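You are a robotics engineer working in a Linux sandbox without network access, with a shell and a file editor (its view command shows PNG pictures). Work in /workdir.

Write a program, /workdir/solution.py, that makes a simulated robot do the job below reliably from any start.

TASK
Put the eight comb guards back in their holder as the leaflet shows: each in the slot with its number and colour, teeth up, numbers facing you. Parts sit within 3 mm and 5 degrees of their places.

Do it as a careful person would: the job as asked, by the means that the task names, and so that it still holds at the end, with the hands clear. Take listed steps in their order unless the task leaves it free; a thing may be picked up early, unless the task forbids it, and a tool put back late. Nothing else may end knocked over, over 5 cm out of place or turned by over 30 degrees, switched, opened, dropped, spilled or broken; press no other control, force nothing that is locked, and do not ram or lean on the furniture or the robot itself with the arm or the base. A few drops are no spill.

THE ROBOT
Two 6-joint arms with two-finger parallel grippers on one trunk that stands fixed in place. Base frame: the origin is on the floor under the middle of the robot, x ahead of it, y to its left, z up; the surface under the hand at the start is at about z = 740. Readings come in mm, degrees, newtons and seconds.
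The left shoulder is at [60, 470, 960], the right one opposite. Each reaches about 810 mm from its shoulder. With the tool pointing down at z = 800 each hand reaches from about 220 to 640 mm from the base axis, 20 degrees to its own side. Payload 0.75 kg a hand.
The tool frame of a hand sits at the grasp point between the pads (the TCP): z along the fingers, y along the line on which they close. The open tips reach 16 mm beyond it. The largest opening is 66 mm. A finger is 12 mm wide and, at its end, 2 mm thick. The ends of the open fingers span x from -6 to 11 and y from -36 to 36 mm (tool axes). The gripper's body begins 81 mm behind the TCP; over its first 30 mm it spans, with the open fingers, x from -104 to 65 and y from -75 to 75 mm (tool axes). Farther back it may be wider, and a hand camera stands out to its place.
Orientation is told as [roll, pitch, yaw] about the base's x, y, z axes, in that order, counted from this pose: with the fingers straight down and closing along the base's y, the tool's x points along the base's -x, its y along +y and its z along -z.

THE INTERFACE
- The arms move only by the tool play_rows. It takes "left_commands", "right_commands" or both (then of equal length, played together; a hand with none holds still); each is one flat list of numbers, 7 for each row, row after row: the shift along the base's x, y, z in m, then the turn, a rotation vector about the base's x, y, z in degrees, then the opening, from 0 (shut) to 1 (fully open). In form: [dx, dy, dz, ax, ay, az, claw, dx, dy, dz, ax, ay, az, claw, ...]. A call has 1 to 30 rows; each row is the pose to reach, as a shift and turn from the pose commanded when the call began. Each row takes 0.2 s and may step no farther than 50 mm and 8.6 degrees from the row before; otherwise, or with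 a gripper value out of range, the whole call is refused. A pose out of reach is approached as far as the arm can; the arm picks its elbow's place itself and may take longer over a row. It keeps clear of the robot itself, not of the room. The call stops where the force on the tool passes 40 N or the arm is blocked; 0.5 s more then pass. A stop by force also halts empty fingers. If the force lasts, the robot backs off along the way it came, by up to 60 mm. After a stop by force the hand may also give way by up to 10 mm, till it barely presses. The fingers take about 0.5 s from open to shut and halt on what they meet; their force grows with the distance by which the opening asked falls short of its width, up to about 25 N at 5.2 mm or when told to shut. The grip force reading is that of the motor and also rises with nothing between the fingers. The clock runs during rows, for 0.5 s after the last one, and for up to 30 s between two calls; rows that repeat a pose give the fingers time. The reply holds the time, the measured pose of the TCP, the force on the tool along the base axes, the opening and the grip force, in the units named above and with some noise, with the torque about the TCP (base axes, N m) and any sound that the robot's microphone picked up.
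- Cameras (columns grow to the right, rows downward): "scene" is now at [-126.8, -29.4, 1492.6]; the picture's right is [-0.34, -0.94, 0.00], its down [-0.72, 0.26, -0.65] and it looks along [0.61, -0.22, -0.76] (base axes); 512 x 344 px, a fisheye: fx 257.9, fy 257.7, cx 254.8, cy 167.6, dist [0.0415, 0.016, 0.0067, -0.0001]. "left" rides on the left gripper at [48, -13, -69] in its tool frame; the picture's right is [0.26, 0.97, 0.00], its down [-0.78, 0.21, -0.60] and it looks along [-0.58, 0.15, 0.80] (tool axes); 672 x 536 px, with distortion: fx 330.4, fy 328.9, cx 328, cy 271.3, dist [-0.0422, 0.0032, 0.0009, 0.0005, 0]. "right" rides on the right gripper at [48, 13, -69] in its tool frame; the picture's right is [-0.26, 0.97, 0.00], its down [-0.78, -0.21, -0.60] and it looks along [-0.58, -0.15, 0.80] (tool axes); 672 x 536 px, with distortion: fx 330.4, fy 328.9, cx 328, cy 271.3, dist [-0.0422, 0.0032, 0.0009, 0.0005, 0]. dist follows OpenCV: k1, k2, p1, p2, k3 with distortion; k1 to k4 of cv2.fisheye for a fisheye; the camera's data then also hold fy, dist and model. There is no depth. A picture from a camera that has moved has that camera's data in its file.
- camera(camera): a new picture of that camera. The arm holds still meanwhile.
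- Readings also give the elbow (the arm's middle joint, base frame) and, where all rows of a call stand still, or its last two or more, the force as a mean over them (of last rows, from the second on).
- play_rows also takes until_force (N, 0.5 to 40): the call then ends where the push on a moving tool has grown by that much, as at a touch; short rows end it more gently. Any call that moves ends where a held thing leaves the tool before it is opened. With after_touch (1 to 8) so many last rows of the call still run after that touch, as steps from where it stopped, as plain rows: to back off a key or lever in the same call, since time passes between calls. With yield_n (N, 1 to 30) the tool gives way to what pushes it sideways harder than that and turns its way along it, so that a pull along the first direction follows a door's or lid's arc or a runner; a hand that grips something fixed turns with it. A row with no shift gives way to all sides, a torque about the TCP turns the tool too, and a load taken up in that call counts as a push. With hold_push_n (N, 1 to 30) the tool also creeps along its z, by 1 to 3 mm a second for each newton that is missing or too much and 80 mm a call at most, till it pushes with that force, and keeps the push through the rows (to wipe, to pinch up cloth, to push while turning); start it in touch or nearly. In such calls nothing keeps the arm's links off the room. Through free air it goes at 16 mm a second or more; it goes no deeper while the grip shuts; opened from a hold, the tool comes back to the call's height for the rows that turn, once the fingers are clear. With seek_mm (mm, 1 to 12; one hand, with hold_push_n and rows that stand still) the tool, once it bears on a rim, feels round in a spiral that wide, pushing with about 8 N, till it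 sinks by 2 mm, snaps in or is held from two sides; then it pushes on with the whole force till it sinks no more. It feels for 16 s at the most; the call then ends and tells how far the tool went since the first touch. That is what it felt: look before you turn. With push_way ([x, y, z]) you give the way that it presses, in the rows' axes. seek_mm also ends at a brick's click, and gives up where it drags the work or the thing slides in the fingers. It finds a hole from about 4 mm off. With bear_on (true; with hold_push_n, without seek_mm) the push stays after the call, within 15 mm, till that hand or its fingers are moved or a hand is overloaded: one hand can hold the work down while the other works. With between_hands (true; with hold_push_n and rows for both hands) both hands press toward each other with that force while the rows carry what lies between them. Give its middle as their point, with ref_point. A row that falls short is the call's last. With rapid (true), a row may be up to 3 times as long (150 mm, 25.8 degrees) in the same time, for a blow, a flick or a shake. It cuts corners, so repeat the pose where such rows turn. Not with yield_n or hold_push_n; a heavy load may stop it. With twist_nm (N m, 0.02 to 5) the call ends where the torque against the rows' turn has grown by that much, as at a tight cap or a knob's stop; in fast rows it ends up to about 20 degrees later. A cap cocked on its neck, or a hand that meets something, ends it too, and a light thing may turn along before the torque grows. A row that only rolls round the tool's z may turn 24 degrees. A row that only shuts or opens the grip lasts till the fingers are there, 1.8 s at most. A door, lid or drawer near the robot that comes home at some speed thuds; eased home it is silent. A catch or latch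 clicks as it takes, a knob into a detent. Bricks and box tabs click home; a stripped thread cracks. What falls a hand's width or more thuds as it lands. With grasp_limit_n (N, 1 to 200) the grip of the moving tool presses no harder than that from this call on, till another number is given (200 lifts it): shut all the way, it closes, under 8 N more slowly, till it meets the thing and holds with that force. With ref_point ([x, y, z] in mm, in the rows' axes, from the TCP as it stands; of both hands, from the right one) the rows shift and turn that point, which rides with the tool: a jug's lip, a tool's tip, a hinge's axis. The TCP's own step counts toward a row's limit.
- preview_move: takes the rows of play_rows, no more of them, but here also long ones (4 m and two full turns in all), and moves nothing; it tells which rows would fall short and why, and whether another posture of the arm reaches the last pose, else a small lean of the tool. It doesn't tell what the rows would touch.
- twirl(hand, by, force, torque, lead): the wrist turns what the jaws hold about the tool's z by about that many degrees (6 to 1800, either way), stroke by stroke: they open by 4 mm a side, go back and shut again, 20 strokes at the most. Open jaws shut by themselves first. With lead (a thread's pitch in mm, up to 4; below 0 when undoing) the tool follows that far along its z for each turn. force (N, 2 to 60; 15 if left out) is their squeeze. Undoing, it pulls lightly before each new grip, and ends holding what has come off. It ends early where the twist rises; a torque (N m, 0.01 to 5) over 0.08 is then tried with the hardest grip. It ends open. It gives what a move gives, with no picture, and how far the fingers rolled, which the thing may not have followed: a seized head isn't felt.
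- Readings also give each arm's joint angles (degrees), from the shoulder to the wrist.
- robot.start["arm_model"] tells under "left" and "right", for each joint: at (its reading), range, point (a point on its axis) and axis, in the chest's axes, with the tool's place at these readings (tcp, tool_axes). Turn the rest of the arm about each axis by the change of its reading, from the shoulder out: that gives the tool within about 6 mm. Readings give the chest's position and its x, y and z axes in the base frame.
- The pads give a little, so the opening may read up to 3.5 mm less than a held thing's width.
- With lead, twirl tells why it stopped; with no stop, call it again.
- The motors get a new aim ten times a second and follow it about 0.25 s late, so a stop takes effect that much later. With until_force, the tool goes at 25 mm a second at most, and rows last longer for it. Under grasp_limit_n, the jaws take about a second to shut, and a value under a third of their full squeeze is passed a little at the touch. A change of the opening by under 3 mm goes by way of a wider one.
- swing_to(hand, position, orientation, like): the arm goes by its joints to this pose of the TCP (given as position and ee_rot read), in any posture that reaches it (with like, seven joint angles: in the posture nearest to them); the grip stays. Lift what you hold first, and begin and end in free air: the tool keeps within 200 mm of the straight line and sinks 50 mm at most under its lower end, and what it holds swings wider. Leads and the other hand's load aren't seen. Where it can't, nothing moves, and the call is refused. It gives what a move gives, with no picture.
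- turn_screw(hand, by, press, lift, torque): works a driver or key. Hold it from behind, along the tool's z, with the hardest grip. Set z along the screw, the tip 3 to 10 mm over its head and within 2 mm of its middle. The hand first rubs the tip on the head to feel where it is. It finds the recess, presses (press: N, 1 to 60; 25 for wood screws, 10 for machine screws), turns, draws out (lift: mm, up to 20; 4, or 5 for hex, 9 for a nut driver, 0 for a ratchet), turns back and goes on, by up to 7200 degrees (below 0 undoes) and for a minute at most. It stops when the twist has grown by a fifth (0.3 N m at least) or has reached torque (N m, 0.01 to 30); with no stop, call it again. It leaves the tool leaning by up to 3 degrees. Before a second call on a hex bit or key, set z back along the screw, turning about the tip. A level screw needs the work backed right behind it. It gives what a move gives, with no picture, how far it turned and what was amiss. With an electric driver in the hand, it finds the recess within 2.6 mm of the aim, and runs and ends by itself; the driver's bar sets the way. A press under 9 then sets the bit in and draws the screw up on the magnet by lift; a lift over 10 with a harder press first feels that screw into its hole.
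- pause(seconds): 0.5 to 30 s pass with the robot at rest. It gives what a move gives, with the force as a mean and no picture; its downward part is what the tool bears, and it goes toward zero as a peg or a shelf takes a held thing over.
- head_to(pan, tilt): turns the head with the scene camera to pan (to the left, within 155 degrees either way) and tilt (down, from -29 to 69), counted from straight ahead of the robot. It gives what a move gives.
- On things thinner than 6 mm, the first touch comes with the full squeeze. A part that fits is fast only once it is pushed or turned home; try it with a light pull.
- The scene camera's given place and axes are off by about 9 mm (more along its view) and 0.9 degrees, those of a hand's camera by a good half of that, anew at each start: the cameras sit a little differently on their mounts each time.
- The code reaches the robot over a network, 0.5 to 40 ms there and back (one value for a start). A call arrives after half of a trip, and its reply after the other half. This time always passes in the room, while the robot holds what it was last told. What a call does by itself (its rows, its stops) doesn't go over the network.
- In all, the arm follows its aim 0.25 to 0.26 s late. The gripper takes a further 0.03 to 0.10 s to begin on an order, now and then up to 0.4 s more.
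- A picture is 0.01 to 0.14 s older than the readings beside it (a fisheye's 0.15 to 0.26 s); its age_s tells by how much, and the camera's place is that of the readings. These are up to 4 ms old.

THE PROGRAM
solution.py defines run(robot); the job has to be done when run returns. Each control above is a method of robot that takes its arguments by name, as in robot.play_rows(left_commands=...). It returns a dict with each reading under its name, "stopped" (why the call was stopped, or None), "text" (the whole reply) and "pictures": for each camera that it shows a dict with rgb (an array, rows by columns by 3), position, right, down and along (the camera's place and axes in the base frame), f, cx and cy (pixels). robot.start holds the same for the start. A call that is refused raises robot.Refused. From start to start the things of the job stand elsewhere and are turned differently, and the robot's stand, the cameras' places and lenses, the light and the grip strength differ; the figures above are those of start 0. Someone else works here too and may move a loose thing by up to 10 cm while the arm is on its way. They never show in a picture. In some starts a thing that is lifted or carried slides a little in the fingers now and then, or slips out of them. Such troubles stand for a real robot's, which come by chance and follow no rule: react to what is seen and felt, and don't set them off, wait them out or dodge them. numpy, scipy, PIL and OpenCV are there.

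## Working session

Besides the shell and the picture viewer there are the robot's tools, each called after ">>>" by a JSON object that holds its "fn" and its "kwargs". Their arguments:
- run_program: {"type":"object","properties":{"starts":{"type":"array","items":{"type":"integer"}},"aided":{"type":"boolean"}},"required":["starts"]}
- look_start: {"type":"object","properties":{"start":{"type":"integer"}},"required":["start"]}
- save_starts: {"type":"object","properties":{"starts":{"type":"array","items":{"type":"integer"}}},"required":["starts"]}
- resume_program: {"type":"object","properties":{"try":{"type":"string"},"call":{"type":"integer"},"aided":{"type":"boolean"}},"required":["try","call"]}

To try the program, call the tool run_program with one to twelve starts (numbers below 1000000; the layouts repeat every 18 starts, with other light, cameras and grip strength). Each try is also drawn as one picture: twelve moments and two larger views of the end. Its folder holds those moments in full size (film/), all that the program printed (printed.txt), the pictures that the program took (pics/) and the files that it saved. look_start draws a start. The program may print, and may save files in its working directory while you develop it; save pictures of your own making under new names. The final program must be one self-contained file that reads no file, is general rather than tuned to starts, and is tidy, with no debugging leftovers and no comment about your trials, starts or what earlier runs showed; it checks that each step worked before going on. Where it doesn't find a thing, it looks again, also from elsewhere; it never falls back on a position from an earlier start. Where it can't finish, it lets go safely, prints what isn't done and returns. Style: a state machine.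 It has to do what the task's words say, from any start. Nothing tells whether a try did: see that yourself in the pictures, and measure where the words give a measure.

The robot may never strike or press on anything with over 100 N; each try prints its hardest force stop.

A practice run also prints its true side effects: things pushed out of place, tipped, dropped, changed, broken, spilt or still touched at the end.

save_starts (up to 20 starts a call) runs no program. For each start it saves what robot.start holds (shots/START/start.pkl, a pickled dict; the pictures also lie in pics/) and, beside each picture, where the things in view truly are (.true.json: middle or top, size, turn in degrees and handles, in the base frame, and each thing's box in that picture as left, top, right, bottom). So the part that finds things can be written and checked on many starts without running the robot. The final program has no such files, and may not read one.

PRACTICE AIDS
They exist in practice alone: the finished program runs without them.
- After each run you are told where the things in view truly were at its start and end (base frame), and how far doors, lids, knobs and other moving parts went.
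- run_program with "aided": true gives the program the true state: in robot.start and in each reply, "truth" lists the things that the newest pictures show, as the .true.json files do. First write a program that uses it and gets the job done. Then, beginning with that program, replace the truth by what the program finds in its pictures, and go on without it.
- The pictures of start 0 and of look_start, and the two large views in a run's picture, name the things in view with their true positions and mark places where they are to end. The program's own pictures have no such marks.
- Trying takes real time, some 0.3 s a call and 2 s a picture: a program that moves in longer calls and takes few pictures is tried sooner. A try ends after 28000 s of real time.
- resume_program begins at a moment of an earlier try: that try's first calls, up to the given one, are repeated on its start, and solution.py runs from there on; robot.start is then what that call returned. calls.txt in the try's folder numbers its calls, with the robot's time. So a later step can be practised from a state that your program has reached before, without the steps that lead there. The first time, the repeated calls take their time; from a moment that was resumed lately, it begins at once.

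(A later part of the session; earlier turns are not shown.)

>>> {"fn": "run_program", "kwargs": {"starts": [0,2,21], "aided": true}}

```text
start 0: the program ran to its end; ended at 268 s after 122 calls; force stops 0; side effects: none; picture: runs/007_start0/film.png
truly, at the start (base frame, mm): yellow comb guard middle [574.0, -305.0, 766.0], turned -16.0 degrees; teal comb guard middle [456.0, 78.0, 767.0], turned 6.0 degrees; pink comb guard middle [314.0, -321.0, 768.0], turned -149.0 degrees; green comb guard middle [582.0, 391.0, 769.0], turned 17.0 degrees; orange comb guard middle [620.0, 301.0, 770.0], turned -90.0 degrees; blue comb guard middle [488.0, -177.0, 771.0], turned -101.0 degrees; red comb guard middle [455.0, 407.0, 772.0], turned 67.0 degrees; white comb guard middle [385.0, 53.0, 773.0], turned -36.0 degrees
truly, at the end (base frame, mm): yellow comb guard middle [574.0, -305.0, 766.0], turned -16.0 degrees; teal comb guard middle [456.0, 78.0, 767.0], turned 6.0 degrees; pink comb guard middle [314.0, -321.0, 768.0], turned -149.0 degrees; green comb guard middle [582.0, 391.0, 769.0], turned 17.0 degrees; orange comb guard middle [620.0, 301.0, 770.0], turned -90.0 degrees; blue comb guard middle [488.0, -177.0, 771.0], turned -101.0 degrees; red comb guard middle [455.0, 407.0, 772.0], turned 67.0 degrees; white comb guard middle [385.0, 53.0, 773.0], turned -36.0 degrees
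2 -0.06  0.29 -0.3  -0.23] dp [-0.25  2.72  0.68] F [-0.3, 1.3, 2.9] []
far t 233.1 qc [ 58.88  20.46 100.81 -29.16  99.22 146.61] qm-qc [-0.25  0.13  0.43  0.39 -0.35 -0.14] dp [-0.86 -1.85 -3.02] F [-5.6, -11.9, -0.5] []
near t 234.0 qc [ 59.88  16.86  98.81 -27.56 100.82 148.21] qm-qc [-0.21  2.09  0.7  -0.07 -0.43 -0.06] dp [ -0.08  -3.05 -13.79] F [1.5, -1.0, -8.2] []
near t 234.9 qc [ 60.88  20.46  96.81 -25.96 102.42 149.81] qm-qc [-0.14 -0.18  0.84 -0.01 -0.49 -0.1 ] dp [-0.54 -2.96 -2.23] F [-5.4, -11.3, -0.4] []
near t 237.1 qc [ 59.88  16.86  94.81 -27.56 104.02 151.41] qm-qc [ 0.23  2.16  0.5   0.22 -0.2  -0.32] dp [ -2.1   -0.01 -14.  ] F [0.0, 1.6, -7.3] []
far t 242.0 qc [ 61.96  12.57 103.8  -15.94  57.85  71.49] qm-qc [-0.19  2.35 -0.01 -0.09  0.26  0.59] dp [  0.03  -3.64 -16.93] F [6.8, 13.0, -2.9] []
near t 243.3 qc [ 62.96   8.97 101.8  -17.54  59.45  69.89] qm-qc [-0.2   2.37  0.52  0.29  0.01  0.09] dp [ -1.21  -3.68 -20.43] F [2.5, 2.7, -6.1] []
near t 244.6 qc [ 63.96   5.37 103.8  -15.94  61.05  68.29] qm-qc [-0.05  2.12  0.1  -0.28 -0.36  0.37] dp [  1.16   0.1  -15.24] F [7.1, 13.1, -2.1] []
near t 246.7 qc [ 64.96   1.77 101.8  -17.54  62.65  69.89] qm-qc [-0.29  2.25  0.58  0.36 -0.11 -0.27] dp [  0.26  -1.67 -19.69] F [1.9, 2.0, -7.5] []
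far t 251.8 qc [ 36.97  15.35  99.34  -2.06  73.43 -13.  ] qm-qc [ 0.24  0.11  0.63 -0.22 -0.2   0.23] dp [-2.85 -1.04 -3.48] F [-10.8, -7.3, -1.6] []
near t 253.9 qc [ 37.97  11.75 101.34  -0.46  71.83 -11.4 ] qm-qc [ 0.    2.47 -0.26 -0.32  0.29 -0.18] dp [ -0.42  -1.65 -15.02] F [12.2, 7.7, -1.3] []
near t 256.1 qc [ 38.97   8.15 103.34   1.14  73.43  -9.8 ] qm-qc [-0.34  2.38 -0.12 -0.13 -0.41 -0.2 ] dp [  2.37  -1.42 -14.74] F [11.6, 8.3, -2.4] []
far t 259.4 qc [ 35.52  23.53  87.28  17.47  28.93 -24.76] qm-qc [ 0.26  0.    0.97 -0.59  0.67  0.76] dp [-6.53 -1.83 -8.6 ] F [-12.2, -7.3, 0.8] []
near t 260.7 qc [ 34.52  27.13  89.28  15.87  27.33 -23.16] qm-qc [ 0.03  0.42 -0.22 -0.08  0.37  0.09] dp [-0.54  0.2  -3.53] F [0.8, -0.5, 4.9] []
far t 263.8 qc [ 29.62  13.14 102.51  -2.23  67.35 -33.72] qm-qc [ 0.15  2.34 -0.12  0.22 -0.41  0.02] dp [ -1.1    1.41 -15.36] F [11.4, 7.8, -4.0] []
near t 265.1 qc [ 30.62  16.74 100.51  -3.83  68.95 -32.12] qm-qc [-0.09 -0.04  0.84 -0.04 -0.45  0.02] dp [-2.49 -2.33 -3.43] F [-9.4, -8.3, 0.1] []
near t 266.4 qc [ 29.62  13.14 102.51  -2.23  70.55 -30.52] qm-qc [ 0.13  2.29 -0.12 -0.23 -0.26 -0.27] dp [ -0.61  -0.26 -14.56] F [11.7, 6.7, -4.0] []

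start 2: the program ran to its end; ended at 269 s after 127 calls; force stops 0; side effects: none; picture: runs/007_start2/film.png
truly, at the start (base frame, mm): yellow comb guard middle [468.0, -244.0, 766.0], turned 106.0 degrees; teal comb guard middle [426.0, 15.0, 767.0], turned -156.0 degrees; pink comb guard middle [701.0, -266.0, 768.0], turned -5.0 degrees; green comb guard middle [598.0, 289.0, 769.0], turned 65.0 degrees; orange comb guard middle [450.0, 340.0, 770.0], turned 107.0 degrees; blue comb guard middle [347.0, -193.0, 771.0], turned 108.0 degrees; red comb guard middle [400.0, 137.0, 772.0], turned -33.0 degrees; white comb guard middle [362.0, -396.0, 773.0], turned 88.0 degrees
truly, at the end (base frame, mm): yellow comb guard middle [468.0, -244.0, 766.0], turned 106.0 degrees; teal comb guard middle [426.0, 15.0, 767.0], turned -156.0 degrees; pink comb guard middle [701.0, -266.0, 768.0], turned -5.0 degrees; green comb guard middle [598.0, 289.0, 769.0], turned 65.0 degrees; orange comb guard middle [450.0, 340.0, 770.0], turned 107.0 degrees; blue comb guard middle [347.0, -193.0, 771.0], turned 108.0 degrees; red comb guard middle [400.0, 137.0, 772.0], turned -33.0 degrees; white comb guard middle [362.0, -396.0, 773.0], turned 88.0 degrees
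.6  87.62 -1.43] qm-qc [-0.    3.19 -0.72  0.28  0.18 -0.31] dp [  1.14   1.57 -25.84] F [21.5, 9.6, 0.5] []
far t 241.4 qc [ 51.01  -5.03 126.32 -37.07  62.09 105.18] qm-qc [-0.18  1.76 -0.19  0.32  0.1  -0.28] dp [-0.22 -0.67 -8.69] F [7.6, 10.3, -0.6] []
near t 243.5 qc [ 52.01  -8.63 128.32 -35.47  63.69 106.78] qm-qc [-0.01  1.54  0.06  0.09 -0.23 -0.04] dp [-0.41  0.1  -8.07] F [6.5, 7.7, -3.0] []
near t 245.6 qc [ 53.01 -12.23 130.32 -37.07  62.09 105.18] qm-qc [-0.09  1.57 -0.25  0.32  0.45  0.01] dp [-0.43 -0.66 -6.73] F [7.2, 8.6, -1.0] []
near t 247.8 qc [ 54.01 -15.83 132.32 -38.67  63.69 103.58] qm-qc [-0.11  1.67 -0.25  0.43 -0.06  0.14] dp [ 0.1   1.15 -7.2 ] F [7.1, 8.8, -1.9] []
far t 251.1 qc [20.47 19.24 94.41  8.87 66.93 84.18] qm-qc [ 0.05 -0.09  1.34 -0.39 -0.51  0.21] dp [-5.07 -2.9  -5.9 ] F [-13.2, -4.2, -0.1] []
near t 252.0 qc [21.47 15.64 92.41  7.27 68.53 85.78] qm-qc [-0.02  2.42  0.84 -0.02 -0.38 -0.14] dp [ -3.89  -1.83 -22.56] F [-0.5, -1.2, -7.5] []
near t 252.9 qc [22.47 12.04 94.41  8.87 70.13 87.38] qm-qc [-0.01  2.63 -0.44 -0.36 -0.05 -0.23] dp [  2.24  -0.42 -17.23] F [13.7, 5.2, -1.4] []
near t 253.8 qc [23.47  8.44 96.41  7.27 71.73 85.78] qm-qc [-0.09  2.27 -0.13  0.16 -0.31  0.55] dp [  1.86   0.68 -15.35] F [14.3, 4.7, -0.5] []
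far t 256.8 qc [ 60.04  36.73  68.03 -29.65  63.84  73.49] qm-qc [-0.12  0.14  0.98  0.22  0.12  0.26] dp [-1.98 -4.81 -7.43] F [-8.5, -15.4, 0.2] []
near t 257.7 qc [ 61.04  40.33  66.03 -31.25  62.24  75.09] qm-qc [-0.18  0.27  0.45  0.59  0.68 -0.37] dp [-1.84 -4.91 -6.5 ] F [-9.2, -16.9, 0.9] []
near t 258.6 qc [ 60.04  36.73  64.03 -32.85  60.64  73.49] qm-qc [ 0.08  2.75  1.23  0.36 -0.08  0.21] dp [ -4.66  -4.45 -36.39] F [1.1, 0.9, -7.0] []
near t 260.8 qc [ 61.04  40.33  66.03 -31.25  62.24  75.09] qm-qc [-0.1   0.18  0.1  -0.02 -0.01 -0.04] dp [ 0.56 -1.21 -2.4 ] F [-1.8, -3.2, 2.3] []
far t 263.7 qc [ 24.94   8.09  97.54   6.17  71.9  111.77] qm-qc [ 0.39  2.07 -0.5  -0.44  0.22  0.16] dp [  0.93   1.89 -12.05] F [13.1, 6.3, 0.1] []
near t 264.6 qc [ 25.94   4.49  99.54   7.77  73.5  113.37] qm-qc [-0.16  1.84 -0.2  -0.23 -0.14 -0.22] dp [  2.68  -0.75 -11.38] F [12.6, 4.9, -0.6] []
near t 265.9 qc [ 24.94   0.89 101.54   6.17  75.1  111.77] qm-qc [ 0.01  2.03 -0.32  0.32 -0.03  0.06] dp [  1.97   2.19 -11.24] F [11.4, 6.8, 0.6] []
near t 266.8 qc [ 25.94   4.49 103.54   7.77  76.7  113.37] qm-qc [ 0.08 -0.11 -0.15 -0.36 -0.15  0.06] dp [ 1.38 -0.16  1.16] F [2.2, -0.4, 3.5] []

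start 21: the program ran to its end; ended at 282 s after 129 calls; force stops 0; side effects: none; picture: runs/007_start21/film.png
truly, at the start (base frame, mm): yellow comb guard middle [556.0, -159.0, 766.0], turned 80.0 degrees; teal comb guard middle [269.0, 197.0, 767.0], turned 104.0 degrees; pink comb guard middle [359.0, -94.0, 768.0], turned 52.0 degrees; green comb guard middle [412.0, 68.0, 769.0], turned 165.0 degrees; orange comb guard middle [497.0, 329.0, 770.0], turned 142.0 degrees; blue comb guard middle [656.0, -157.0, 771.0], turned 97.0 degrees; red comb guard middle [430.0, -43.0, 772.0], turned 151.0 degrees; white comb guard middle [416.0, -258.0, 773.0], turned -172.0 degrees
truly, at the end (base frame, mm): yellow comb guard middle [556.0, -159.0, 766.0], turned 80.0 degrees; teal comb guard middle [269.0, 197.0, 767.0], turned 104.0 degrees; pink comb guard middle [359.0, -94.0, 768.0], turned 52.0 degrees; green comb guard middle [412.0, 68.0, 769.0], turned 165.0 degrees; orange comb guard middle [497.0, 329.0, 770.0], turned 142.0 degrees; blue comb guard middle [656.0, -157.0, 771.0], turned 97.0 degrees; red comb guard middle [430.0, -43.0, 772.0], turned 151.0 degrees; white comb guard middle [416.0, -258.0, 773.0], turned -172.0 degrees
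-0.04 -0.05 -0.17  0.18] dp [  0.78   0.84 -15.31] F [11.8, 2.1, -2.8] []
near t 242.9 qc [  1.66   0.6  110.6   41.3   55.33 -89.33] qm-qc [ 0.06  1.88 -0.12 -0.41 -0.07 -0.31] dp [  1.32  -0.54 -13.27] F [12.5, 1.7, -2.0] []
far t 251.1 qc [ 49.68   8.87 100.1  -12.3   57.12  41.39] qm-qc [-0.16  0.07  0.76  0.51 -0.02 -0.36] dp [-2.79 -2.89 -5.2 ] F [-6.1, -9.3, -2.4] []
near t 252.4 qc [ 50.68  12.47  98.1  -10.7   58.72  42.99] qm-qc [-0.1   0.24  0.62 -0.16 -0.02 -0.32] dp [-1.16 -3.34 -5.21] F [-6.9, -9.6, -2.0] []
near t 253.3 qc [ 49.68   8.87  96.1  -12.3   57.12  41.39] qm-qc [ 0.33  2.04  1.02 -0.03  0.42  0.38] dp [ -5.45  -2.78 -22.73] F [0.8, 1.2, -5.0] []
near t 254.4 qc [ 48.68  12.47  94.1  -10.7   58.72  42.99] qm-qc [ 0.14  0.1   0.92 -0.21 -0.35 -0.12] dp [-2.55 -1.99 -5.8 ] F [-7.8, -9.3, -3.4] []
far t 256.5 qc [ 56.71   4.39 116.27  -8.47  48.54  34.96] qm-qc [-0.05  1.92 -0.1   0.12  0.18  0.23] dp [ -1.08  -1.74 -12.33] F [5.7, 9.8, -1.6] []
near t 257.9 qc [ 57.71   0.79 118.27 -10.07  50.14  36.56] qm-qc [-0.22  1.8   0.02  0.49 -0.14 -0.23] dp [ -0.68  -1.12 -11.64] F [6.3, 8.2, -4.1] []
near t 258.9 qc [ 56.71  -2.81 120.27 -11.67  51.74  38.16] qm-qc [ 0.24  1.7   0.05 -0.02 -0.32 -0.14] dp [ -1.37   0.81 -10.44] F [5.1, 9.6, -2.5] []
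far t 262.6 qc [ 33.42  26.15  77.8   -0.4   77.5  -15.06] qm-qc [ 0.11 -0.09  1.35 -0.18 -0.58  0.33] dp [-3.84 -2.18 -5.99] F [-12.6, -7.6, -2.5] []
near t 263.5 qc [ 34.42  22.55  75.8    1.2   75.9  -13.46] qm-qc [-0.21  2.48  0.65 -0.09  0.31 -0.39] dp [ -2.07  -3.93 -24.6 ] F [1.0, 0.5, -6.0] []
near t 265.7 qc [ 35.42  26.15  77.8   -0.4   74.3  -15.06] qm-qc [-0.15  0.39 -0.16  0.12  0.2   0.11] dp [ 0.35 -0.77 -2.52] F [-3.3, -2.6, 2.4] []
near t 267.0 qc [ 34.42  29.75  75.8   -2.    75.9  -16.66] qm-qc [ 0.18  0.3   0.76  0.   -0.26  0.16] dp [-3.37 -0.5  -6.26] F [-12.5, -8.0, -1.7] []
far t 275.1 qc [ 36.69  17.43  96.74 -28.02  73.81 111.47] qm-qc [-0.07  2.19 -0.06  0.51  0.08 -0.34] dp [ -2.1   -0.36 -15.7 ] F [11.8, 8.0, -1.5] []
near t 276.4 qc [ 35.69  13.83  94.74 -29.62  72.21 109.87] qm-qc [ 0.12  1.91  1.    0.46 -0.09 -0.1 ] dp [ -5.15  -0.98 -19.51] F [0.4, 1.2, -5.3] []
near t 277.7 qc [ 34.69  17.43  92.74 -31.22  73.81 111.47] qm-qc [ 0.11  0.11  0.86  0.36 -0.23 -0.36] dp [-3.93 -0.38 -5.6 ] F [-10.0, -6.2, -1.5] []
near t 279.9 qc [ 33.69  13.83  94.74 -32.82  75.41 113.07] qm-qc [ 0.17  2.03 -0.06  0.4  -0.09 -0.19] dp [ -0.67   2.49 -14.96] F [11.6, 8.7, -2.0] []
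```

```bash
cd /workdir; ls; ls runs dev tmp; cat dev/kin.py; cat dev/explib.py; cat dev/e4.py
```

```text
dev
pics
runs
shots
solution.py
start0
tmp
dev:
e1.py
e2.py
e3.py
e4.py
explib.py
kin.py
shape.py
vis.py

runs:
002_start1
003_start0
004_start0
005_start0
006_start0
006_start1
006_start16
006_start2
006_start3
006_start8
007_start0
007_start2
007_start21

tmp:
a.py
ba0.py
ba1.py
ba2.py
f1.py
g0.pkl
g1.pkl
g1.py
g2.py
hold0.pkl
hold1.pkl
leaf.png
left0.png
left1.png
scenes0.png
scenes1.png
t0.png
t1.png
tab.py
import numpy as np, pickle, json, time
import cv2
from scipy.spatial.transform import Rotation as Rot
R0=np.diag([-1.,1.,-1.])
SIDE={'left':1,'right':-1}
UP=np.hypot(300.,59.55); OFF=np.degrees(np.arctan2(59.55,300.)); FORE=300.; HAND=199.7
def rx(a):
    c,s=np.cos(np.radians(a)),np.sin(np.radians(a)); return np.array([[1,0,0],[0,c,-s],[0,s,c]])
def ry(a):
    c,s=np.cos(np.radians(a)),np.sin(np.radians(a)); return np.array([[c,0,s],[0,1,0],[-s,0,c]])
def rz(a):
    c,s=np.cos(np.radians(a)),np.sin(np.radians(a)); return np.array([[c,-s,0],[s,c,0],[0,0,1]])
def T(R=np.eye(3),p=(0,0,0)):
    M=np.eye(4); M[:3,:3]=R; M[:3,3]=p; return M
def inv(M): return T(M[:3,:3].T,-M[:3,:3].T@M[:3,3])
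def ee(r): return Rot.from_euler('xyz',r,degrees=True).as_matrix()@R0
def rpy(R): return Rot.from_matrix(R@R0).as_euler('xyz',degrees=True)
def pose(p,r): return T(ee(r),p)
def rvec(R): return np.degrees(Rot.from_matrix(R).as_rotvec())
def rmat(v): return Rot.from_rotvec(np.radians(v)).as_matrix()
def frames(hand,q):
    s=SIDE[hand]; S=np.array([60.,470.*s,960.])
    A=rz(-s*q[0]); B=A@ry(q[1]); E=S+B@np.array([59.55,0,300.])
    C=B@ry(q[2]); W=E+C@np.array([0,0,FORE])
    D=C@rz(-s*q[3]); F=D@ry(q[4]); G=F@rz(-s*q[5])
    P=W+G[:,2]*HAND
    return [S,S,E,W,W,W],[np.array([0,0,-s*1.]),A[:,1],A[:,1],-s*C[:,2],D[:,1],-s*F[:,2]],T(G,P)
def fk(hand,q): return frames(hand,q)[2]
def jac(hand,q):
    pts,ax,M=frames(hand,q)
    return np.array([np.r_[np.cross(a,M[:3,3]-p)*np.pi/180,a] for p,a in zip(pts,ax)]).T
def ik(hand,M,near=None):
    s=SIDE[hand]; S=np.array([60.,470.*s,960.])
    W=M[:3,3]-M[:3,2]*HAND-S
    d=np.linalg.norm(W)
    if d>UP+FORE-1e-6: return None
    q0=-s*np.degrees(np.arctan2(W[1],W[0])); r=np.hypot(W[0],W[1])
    bend=np.degrees(np.arccos((d*d-UP*UP-FORE*FORE)/(2*UP*FORE)))
    a=np.degrees(np.arctan2(r,W[2]))-np.degrees(np.arctan2(FORE*np.sin(np.radians(bend)),UP+FORE*np.cos(np.radians(bend))))
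    q1=a-OFF; q2=bend+OFF
    L=(rz(-s*q0)@ry(q1+q2)).T@M[:3,:3]
    q4=np.degrees(np.arccos(np.clip(L[2,2],-1,1)))
    q3=-s*np.degrees(np.arctan2(L[1,2],L[0,2])); q5=-s*np.degrees(np.arctan2(L[2,1],-L[2,0]))
    return np.array([q0,q1,q2,q3,q4,q5])
def q6(r,hand): return np.array(r[hand+'_joint angles'])[[0,1,3,4,5,6]]
def meas(r,hand): return pose(r[hand+'_position'],r[hand+'_ee_rot'])
def cam_in_tool(hand):
    s=SIDE[hand]
    r=np.array([0.2588*s,0.9659,0.]); a=np.array([-0.5784,0.155*s,0.8009]); a-=r*(a@r); a/=np.linalg.norm(a); r/=np.linalg.norm(r)
    return T(np.c_[r,np.cross(a,r),a],[48.,-13.*s,-69.])
def cam_pose(p):
    U,_,V=np.linalg.svd(np.c_[p['right'],p['down'],p['along']]); return T(U@V,p['position'])
LO=np.array([-175,-104,2,-175,-105,-175.]); HI=np.array([175,70,178,175,126,175.])
def ok(hand,M,qmin=30):
    q=ik(hand,M)
    return q is not None and (q>LO+3).all() and (q<HI-3).all() and q[2]>qmin
np.set_printoptions(precision=2,suppress=True,linewidth=170)
class X:
    def __init__(s,robot):
        s.r=robot; s.last=robot.start; s.cmd={h:meas(robot.start,h) for h in SIDE}; s.claw={h:1. for h in SIDE}; s.log=[]
    def note(s,kind,hand,r,**k):
        if 'left_position' in r: s.last=r
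        s.log.append(dict(kind=kind,hand=hand,cmd={h:s.cmd[h].copy() for h in SIDE},r=r,**k))
        if r['stopped']: print('STOPPED',r['stopped'])
    def swing(s,hand,M):
        q=ik(hand,M)
        r=s.r.swing_to(hand=hand,position=M[:3,3].tolist(),orientation=rpy(M[:3,:3]).tolist(),like=[float(v) for v in np.insert(q,2,0)])
        s.cmd[hand]=M.copy(); s.note('swing',hand,r); return r
    def rows(s,hand,Ms,claw=None,**k):
        C=s.cmd[hand]; rows=[]
        if claw is not None: s.claw[hand]=claw
        for M in Ms: rows+=list((M[:3,3]-C[:3,3])/1000)+list(rvec(M[:3,:3]@C[:3,:3].T))+[s.claw[hand]]
        r=s.r.play_rows(**{hand+'_commands':[float(v) for v in rows]},**k)
        s.cmd[hand]=Ms[-1].copy(); s.note('rows',hand,r,Ms=Ms); return r
    def line(s,hand,M,step=35,ang=7,hold=0,**k):
        C=s.cmd[hand]; d=M[:3,3]-C[:3,3]; w=rvec(M[:3,:3]@C[:3,:3].T)
        n=int(max(1,np.ceil(np.linalg.norm(d)/step),np.ceil(np.linalg.norm(w)/ang)))
        Ms=[T(rmat(w*i/n)@C[:3,:3],C[:3,3]+d*i/n) for i in range(1,n+1)]+[M]*hold
        for i in range(0,len(Ms),30): r=s.rows(hand,Ms[i:i+30],**k)
        return r
    def pic(s,cam):
        r=s.r.camera(camera=cam); s.note('pic',cam,r,last=s.last); return r['pictures'][cam]
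    def err(s,hand,tag=''):
        M=meas(s.last,hand); qc=ik(hand,s.cmd[hand]); qm=ik(hand,M)
        print(tag,'t',s.last['t'],'qc',qc,'qm-qc',qm-qc,'dp',M[:3,3]-s.cmd[hand][:3,3],'F',s.last[hand+'_contact_force'],list(s.last['pictures']))
    def save(s): pickle.dump(s.log,open('log.pkl','wb'))
def run(robot):
    x=X(robot); rng=np.random.default_rng(int(robot.start['left_position'][0]*10))
    x.swing('right',pose([250,-470,1050],[0,0,0]))
    for h in ('left','right'):
        s=SIDE[h]
        x.swing(h,pose([520,60*s,930],[0,-55,0])); x.err(h)
        if h=='left':
            for i in range(10):
                x.rows(h,[x.cmd[h]]); x.err(h,'zero'); print(x.last[h+'_joint angles'])
        for i in range(14):
            while 1:
                M=pose([rng.uniform(280,560),s*rng.uniform(0,420),rng.uniform(905,980)],[0,rng.uniform(-55,10),rng.uniform(-90,90)])
                if ok(h,M,36) and ik(h,M)[4]>25 and abs(ik(h,M)[5])<150: break
            qa=ik(h,x.cmd[h]); qb=ik(h,M); n=int(np.abs(qb-qa).max()/4)+3
            for k in range(0,n,30): x.rows(h,[fk(h,qa+(qb-qa)*(j+1)/n) for j in range(k,min(n,k+30))])
            x.log[-1]['tag']='far'; x.err(h,'far')
            for k in range(3):
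                qa=ik(h,x.cmd[h]); qb=qa+rng.choice([-1,1],6)*[1.,3.6,2.,1.6,1.6,1.6]; n=rng.choice([2,4,8])
                if not ok(h,fk(h,qb),30) or fk(h,qb)[2,3]<890: continue
                x.rows(h,[fk(h,qa+(qb-qa)*(j+1)/n) for j in range(n)]); x.log[-1]['tag']='near'; x.err(h,'near')
        x.swing(h,pose([250,470*s,1050],[0,0,0]))
    x.save()
```

```bash
cd /workdir; cat dev/vis.py; cat dev/shape.py; cat tmp/f1.py
```

```text
from kin import *
np.set_printoptions(precision=2,suppress=True,linewidth=170)
def project(p,X):
    X=np.asarray(X,float); z=np.maximum(X[...,2],1e-3); x=X[...,0]/z; y=X[...,1]/z
    d=p['dist']; r2=x*x+y*y
    if p['model']=='fisheye':
        r=np.sqrt(r2)+1e-9; t=np.arctan(r); t2=t*t
        k=t*(1+t2*(d[0]+t2*(d[1]+t2*(d[2]+t2*d[3]))))/r; u,v=x*k,y*k
    else:
        r2=np.minimum(r2,4); k=1+r2*(d[0]+r2*(d[1]+r2*d[4]))
        u=x*k+2*d[2]*x*y+d[3]*(r2+2*x*x); v=y*k+d[2]*(r2+2*y*y)+2*d[3]*x*y
    return np.stack([p['f']*u+p['cx'],p['fy']*v+p['cy']],-1)
def rays(p,uv):
    K=np.array([[p['f'],0,p['cx']],[0,p['fy'],p['cy']],[0,0,1.]]); uv=np.asarray(uv,float).reshape(-1,1,2)
    n=cv2.fisheye.undistortPoints(uv,K,np.array(p['dist'],float)) if p['model']=='fisheye' else cv2.undistortPoints(uv,K,np.array(p['dist'],float))
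    return np.c_[n.reshape(-1,2),np.ones(len(n))]
def ap(M,X): return np.asarray(X)@M[:3,:3].T+M[:3,3]
def onplane(p,uv,z,C=None):
    C=cam_pose(p) if C is None else C; d=rays(p,uv)@C[:3,:3].T
    return C[:3,3]+d*((z-C[2,3])/d[:,2])[:,None]
def pics(run):
    log=pickle.load(open(run+'/log.pkl','rb')); out=[]
    for l in log:
        if l['kind']=='pic':
            p=l['r']['pictures'][l['hand']]; p['hand']=l['hand']; p['truth']=l['r'].get('truth'); p['last']=l['last']; out.append(p)
    return out
def gam(a,g=.6): return (255*(a/255.)**g).astype(np.uint8)
from vis import *
class Shape:
    """Convex solids for hiding, and straight edges with the normals of their two faces."""
    def __init__(s): s.solids=[]; s.E=[]; s.tags=[]; s.V=[]
    def prism(s,prof,y0,y1,tag,edges=True,skip=()):
        prof=np.array(prof,float); n=len(prof); c=prof.mean(0)
        N=[]
        for i in range(n):
            d=prof[(i+1)%n]-prof[i]; m=np.array([d[1],-d[0]])/np.hypot(*d)
            if m@(prof[i]-c)<0: m=-m
            N.append([m[0],0,m[1]])
        N=np.array(N); A=np.c_[prof[:,0],np.full(n,y0),prof[:,1]]; B=np.c_[prof[:,0],np.full(n,y1),prof[:,1]]
        s.solids.append((np.r_[N,[[0,-1,0],[0,1,0]]],np.r_[(N*A).sum(1),-y0,y1])); s.V.append(np.r_[A,B])
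        if edges:
            for i in range(n):
                j=(i+1)%n
                if i not in skip:
                    s.edge(A[i],A[j],N[i],[0,-1,0],tag); s.edge(B[i],B[j],N[i],[0,1,0],tag)
                if i not in skip and (i-1)%n not in skip: s.edge(A[i],B[i],N[i],N[i-1],tag)
    def box(s,x0,x1,y0,y1,z0,z1,tag,**k): s.prism([(x0,z0),(x1,z0),(x1,z1),(x0,z1)],y0,y1,tag,**k)
    def edge(s,a,b,n1,n2,tag): s.E.append([a,b,n1,n2]); s.tags.append(tag)
    def rect(s,x0,x1,y0,y1,z,tag):
        c=[(x0,y0,z),(x1,y0,z),(x1,y1,z),(x0,y1,z)]
        for i in range(4): s.edge(c[i],c[(i+1)%4],(0,0,1),(0,0,1),tag)
    def done(s,step,like=None):
        s.E=np.array(s.E,float); s.tags=np.array(s.tags)
        if like is None:
            L=np.linalg.norm(s.E[:,1]-s.E[:,0],axis=1); n=np.maximum(1,(L/step).astype(int))
            s.idx=np.repeat(np.arange(len(L)),n); s.fr=np.concatenate([(np.arange(k)+1)/(k+1) for k in n])
        else: s.idx,s.fr=like.idx,like.fr
        e=s.E[s.idx]; d=e[:,1]-e[:,0]; s.P=e[:,0]+d*s.fr[:,None]; s.D=d/np.linalg.norm(d,axis=1)[:,None]; s.N=e[:,2:]; s.tag=s.tags[s.idx]
        m=max(len(d) for _,d in s.solids)
        s.SN=np.array([np.r_[n,np.repeat(n[:1],m-len(n),0)] for n,d in s.solids],np.float32); s.SD=np.array([np.r_[d,np.repeat(d[:1],m-len(d))] for n,d in s.solids],np.float32)
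        return s
    def hides(s,eye,P,grow=-0.08):
        a=(s.SD+grow-s.SN@eye.astype(np.float32))[None]; b=((P-eye).astype(np.float32)@s.SN.reshape(-1,3).T).reshape(len(P),*s.SD.shape)
        t=a/np.where(np.abs(b)<1e-9,1e-9,b)
        return (np.maximum(np.where(b<0,t,0).max(2),0)<np.minimum(np.where(b>=0,t,1).min(2),1)).any(1)
    def visible(s,M):
        eye=inv(M)[:3,3]; v=eye-s.P
        k=np.flatnonzero(((s.N*v[:,None]).sum(2)>0).any(1)&(ap(M,s.P)[:,2]>15))
        return k[~s.hides(eye,s.P[k])]
def sample(img,uv):
    return cv2.remap(img,uv[...,0].astype(np.float32),uv[...,1].astype(np.float32),cv2.INTER_LINEAR,borderMode=cv2.BORDER_REPLICATE)
def linear(rgb,s=.5): return cv2.GaussianBlur((rgb.astype(np.float32)/255)**2.2,(0,0),s)
def search(p,img,X,D,L,along=(-1.5,0,1.5)):
    uv=project(p,X); t=project(p,X+.05*D)-uv; t/=np.linalg.norm(t,axis=1)[:,None]+1e-12; n=np.c_[-t[:,1],t[:,0]]
    k=np.arange(-L-2.5,L+2.51,.5)
    prof=sum(sample(img,uv[:,None]+k[None,:,None]*n[:,None]+a*t[:,None]) for a in along)/len(along)
    g=np.linalg.norm(prof[:,3:]-prof[:,:-3],axis=2); k=(k[3:]+k[:-3])/2
    m=prof.mean(2); lev=(m[:,:-7]+m[:,7:])/2; k=k[2:-2]
    peak=(g[:,2:-2]>=g[:,1:-3])&(g[:,2:-2]>g[:,3:-1]); amp=116*g[:,2:-2]/(lev+.004)**.55
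    sc=np.where(peak,amp*np.exp(-.5*(k/(.6*L))**2),0); i=sc.argmax(1); r=np.arange(len(i))
    a,b,c=g[r,i+1],g[r,i+2],g[r,i+3]
    off=k[i]+.25*(a-c)/np.minimum(a-2*b+c,-1e-9)
    h,w=img.shape[:2]
    good=(sc[r,i]>0)&(uv[:,0]>L)&(uv[:,0]<w-1-L)&(uv[:,1]>L)&(uv[:,1]<h-1-L)
    off=np.where(good,off,0)
    return uv+off[:,None]*n,n,np.where(good,amp[r,i],0),off
def draw(im,p,sh,M,sc=1,col=(0,255,0),org=(0,0)):
    k=sh.visible(M); uv=(project(p,ap(M,sh.P[k]))-org+.5)*sc-.5
    for u in uv[np.isfinite(uv).all(1)&(np.abs(uv)<5000).all(1)]: cv2.circle(im,(int(u[0]*16),int(u[1]*16)),12,col,-1,cv2.LINE_AA,4)
HP=dict(W=120,D1=62,D2=62,H1=12.5,H2=32,XS1=-27,XS2=35,a=10,b=25,ai=7.6,bi=22.6,RH=11,XL1=-49.3,XL2=13.2,LY=10,lx=6,ly=10.5,PITCH=58)
def holder(d,step=3,like=None):
    g=type('',(),d); s=Shape()
    s.box(-g.D1,0,-g.W,g.W,0,g.H1,'body'); s.box(0,g.D2,-g.W,g.W,0,g.H2,'body')
    for n in range(8):
        x,z,xl=(g.XS1,g.H1,g.XL1) if n<4 else (g.XS2,g.H2,g.XL2); y=(1.5-n%4)*g.PITCH
        s.rect(xl-g.lx,xl+g.lx,y-g.LY-g.ly,y-g.LY+g.ly,z+.1,'label')
        o=Shape(); o.box(x-g.a,x+g.a,y-g.b,y+g.b,z,z+g.RH,'rim'); s.E+=o.E; s.tags+=o.tags
        s.rect(x-g.ai,x+g.ai,y-g.bi,y+g.bi,z+g.RH,'lip')
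        for x0,x1,y0,y1 in((-g.a,-g.ai,-g.b,g.b),(g.ai,g.a,-g.b,g.b),(-g.a,g.a,-g.b,-g.bi),(-g.a,g.a,g.bi,g.b)): s.box(x+x0,x+x1,y+y0,y+y1,z,z+g.RH,'',edges=False)
    return s.done(step,like)
def nudge(M,x): return T(rmat(x[:3]),x[3:6])@M
def fit(p,img,sh,M,Ls,ok=None,minamp=6,tags=None):
    for L in Ls:
        k=sh.visible(M)
        if tags is not None: k=k[np.isin(sh.tag[k],tags)]
        X=ap(M,sh.P[k]); e,n,amp,off=search(p,img,X,sh.D[k]@M[:3,:3].T,L)
        g=amp>minamp
        if ok is not None: g&=sample(ok,e[None])[0]>.5
        k,e,n,amp=k[g],e[g],n[g],amp[g]
        if len(k)<20: return M,None
        for it in range(4):
            X=ap(M,sh.P[k]); uv=project(p,X); r=((e-uv)*n).sum(1); c=X.mean(0)
            G=np.stack([((project(p,X+.01*a)-uv)*n).sum(1)*100 for a in np.eye(3)],1)
            J=np.c_[np.cross(X-c,G)*np.pi/180,G]; w=np.minimum(amp,25)/25/(1+(r/(.2*L))**2)
            x=np.linalg.solve(J.T@(J*w[:,None])+np.eye(6)*.3,J.T@(w*r))
            R=rmat(x[:3]); M=T(R,c-R@c+x[3:])@M
    return M,(k,e,n,amp,r)

NAMES=['yellow','teal','pink','green','orange','blue','red','white']
LEN=[3,6,10,13,16,19,22,25]
def GP(n):
    H=52+2*n; xb=LEN[n]-3+(1.5 if n==0 else 0)
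    return dict(HB=30,t=2.2,wt=21.5,xf=-6,zf=H-6,xp=xb-2,H=H,xb=xb,zb=H-5,xr=min(6,xb),hd=7,hw=22)
def guard(d,step=2,like=None):
    g=type('',(),d); s=Shape()
    s.box(-g.hd,g.hd,-g.hw,g.hw,0,g.HB,'foot')
    for y in np.linspace(-g.wt,g.wt-g.t,8):
        s.prism([(g.xf,g.HB),(g.xf,g.zf),(g.xp,g.H),(g.xb,g.zb),(g.xr,g.HB)],y,y+g.t,'fin',skip=(4,))
    return s.done(step,like)
def fingermask(p):
    m=np.ones((536,672),np.float32)
    if p['hand']=='left': polys=[[(0,195),(214,175),(216,215),(40,536),(0,536)],[(426,265),(445,232),(672,385),(672,536),(478,536)]]
    else: polys=[[(0,320),(196,215),(218,250),(155,536),(0,536)],[(438,154),(672,160),(672,536),(622,536),(438,200)]]
    for q in polys: cv2.fillPoly(m,[np.array(q)],0)
    return m
import sys; sys.path.insert(0,'dev')
from shape import *
from scipy.optimize import least_squares
from scipy.optimize._numdiff import approx_derivative
def NOM(h):
    s=SIDE[h]; U,_,V=np.linalg.svd(np.array([[.256*s,-.7757,-.5769],[.9667,.2054*s,.1528*s],[0,-.5968,.8024]])); return T(U@V,[48,-12.7*s,-68.5])
# line ends: tip (x front, x rear, y, z front, z rear); rear edge y,x at z=15 and z=-25; outer edge likewise
def lines(f,w):
    L=[]
    for s in (-1,1):
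        L+=[[(9,s*(w/2+f[0]),f[1]),(0,s*(w/2+f[2]),f[3])],[(f[4],s*(w/2+f[5]),13),(f[6],s*(w/2+f[7]),-25)],[(f[8],s*(w/2+f[9]),12),(f[10],s*(w/2+f[11]),-20)]]
    L=np.array(L,float); fr=[np.linspace(.1,.9,8),np.linspace(0,1,25),np.linspace(0,1,25)]*2
    P=np.concatenate([l[0]+(l[1]-l[0])*t[:,None] for l,t in zip(L,fr)]); D=np.concatenate([np.tile(l[1]-l[0],(len(t),1)) for l,t in zip(L,fr)])
    return P,D/np.linalg.norm(D,axis=1)[:,None]
# rough start from picked points of one camera
p0=pics('runs/005_start0')[27]
pick={66:[[(464,70),(461,142)],[(461,142),(90,848)],[(452,67),(0,114)],[(982,194),(948,254)],[(948,254),(1068,848)],[(990,196),(1478,473)]],44:[[(555,940),(547,1012)],[(547,1012),(250,1697)],[(545,937),(0,1028)],[(904,1024),(876,1083)],[(876,1083),(963,1697)],[(912,1026),(1478,1353)]]}
def res0(x):
    o=[x[12:15]*3,x[15:18]*.1,(x[:12]-f0)*.1]
    for w,L in pick.items():
        P,D=lines(x[:12],w); uv=project(p0,ap(nudge(inv(NOM('left')),x[12:]),P)); a=0
        for l,n in zip(L,[8,25,25]*2):
            l=(np.array(l,float)-[0,0 if w==66 else 849])/2.2-.5+[0,150]; d=l[1]-l[0]; nn=np.array([-d[1],d[0]])/np.hypot(*d); o.append((uv[a:a+n]-l[0])@nn*.3); a+=n
    return np.concatenate(o)
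f0=np.array([0,15,0,15,-2.5,0,-20,3,11,3,22,15.])
s=least_squares(res0,np.r_[f0,np.zeros(6)]); f=s.x[:12]; print(s.x)
cams=[]
for st in (0,1,2,3,8,16):
    P=pics(f'runs/006_start{st}')
    for h in SIDE: cams.append((h,[(p,p['last'][h+'_width']) for p in P if p['hand']==h],st))
for st in range(18):
    d=pickle.load(open(f'shots/{st}/start.pkl','rb'))
    if st not in (0,1,2,3,8,16):
        for h in SIDE: cams.append((h,[(d['pictures'][h],d[h+'_width'])],st))
X=np.zeros((len(cams),6))
def measure(j,L):
    h,ps,_=cams[j]; O=[]
    for p,w in ps:
        M=nudge(inv(NOM(h)),X[j]); P,D=lines(f,w)
        if 'lin' not in p: p['lin']=linear(p['rgb'])
        e,n,amp,off=search(p,p['lin'],ap(M,P),D@M[:3,:3].T,L); O.append((e,n,np.sqrt(np.minimum(amp,30)/30)*(amp>10)))
    return O
def resc(j,x,f,O):
    h,ps,_=cams[j]; M=nudge(inv(NOM(h)),x)
    return np.concatenate([((e-project(p,ap(M,lines(f,w)[0])))*n).sum(1)*wt for (p,w),(e,n,wt) in zip(ps,O)])
prior=1/np.array([.3,.3,.3,2.5,2.5,3.5])*.5
for j in range(len(cams)):
    for L in (40,25,15,8,4):
        O=measure(j,L); X[j]=least_squares(lambda x:np.r_[resc(j,x,f,O),x*prior*L/2],X[j],loss='cauchy',f_scale=L/4).x
for outer in range(6):
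    L=4 if outer<3 else 2; Os=[measure(j,L) for j in range(len(cams))]
    for it in range(3):
        n=12+6*len(cams); A=np.eye(n)*1e-3; b=np.zeros(n)
        for j in range(len(cams)):
            fn=lambda y:resc(j,y[12:],y[:12],Os[j]); y=np.r_[f,X[j]]; r=fn(y); J=approx_derivative(fn,y,method='2-point',abs_step=1e-3); w=1/(1+(r/(L/5))**2)
            ix=np.r_[0:12,12+6*j:18+6*j]; A[np.ix_(ix,ix)]+=J.T@(J*w[:,None]); b[ix]+=J.T@(w*r); k=ix[12:]; A[k,k]+=prior**2; b[k]+=prior**2*X[j]
        d=np.linalg.solve(A,b); f=f-d[:12]; X-=d[12:].reshape(-1,6)
print(repr(f))
for j,c in enumerate(cams): print(c[0],c[2],X[j],np.median(np.abs(resc(j,X[j],f,Os[j]))).round(2))
print(X.mean(0),X.std(0))
```

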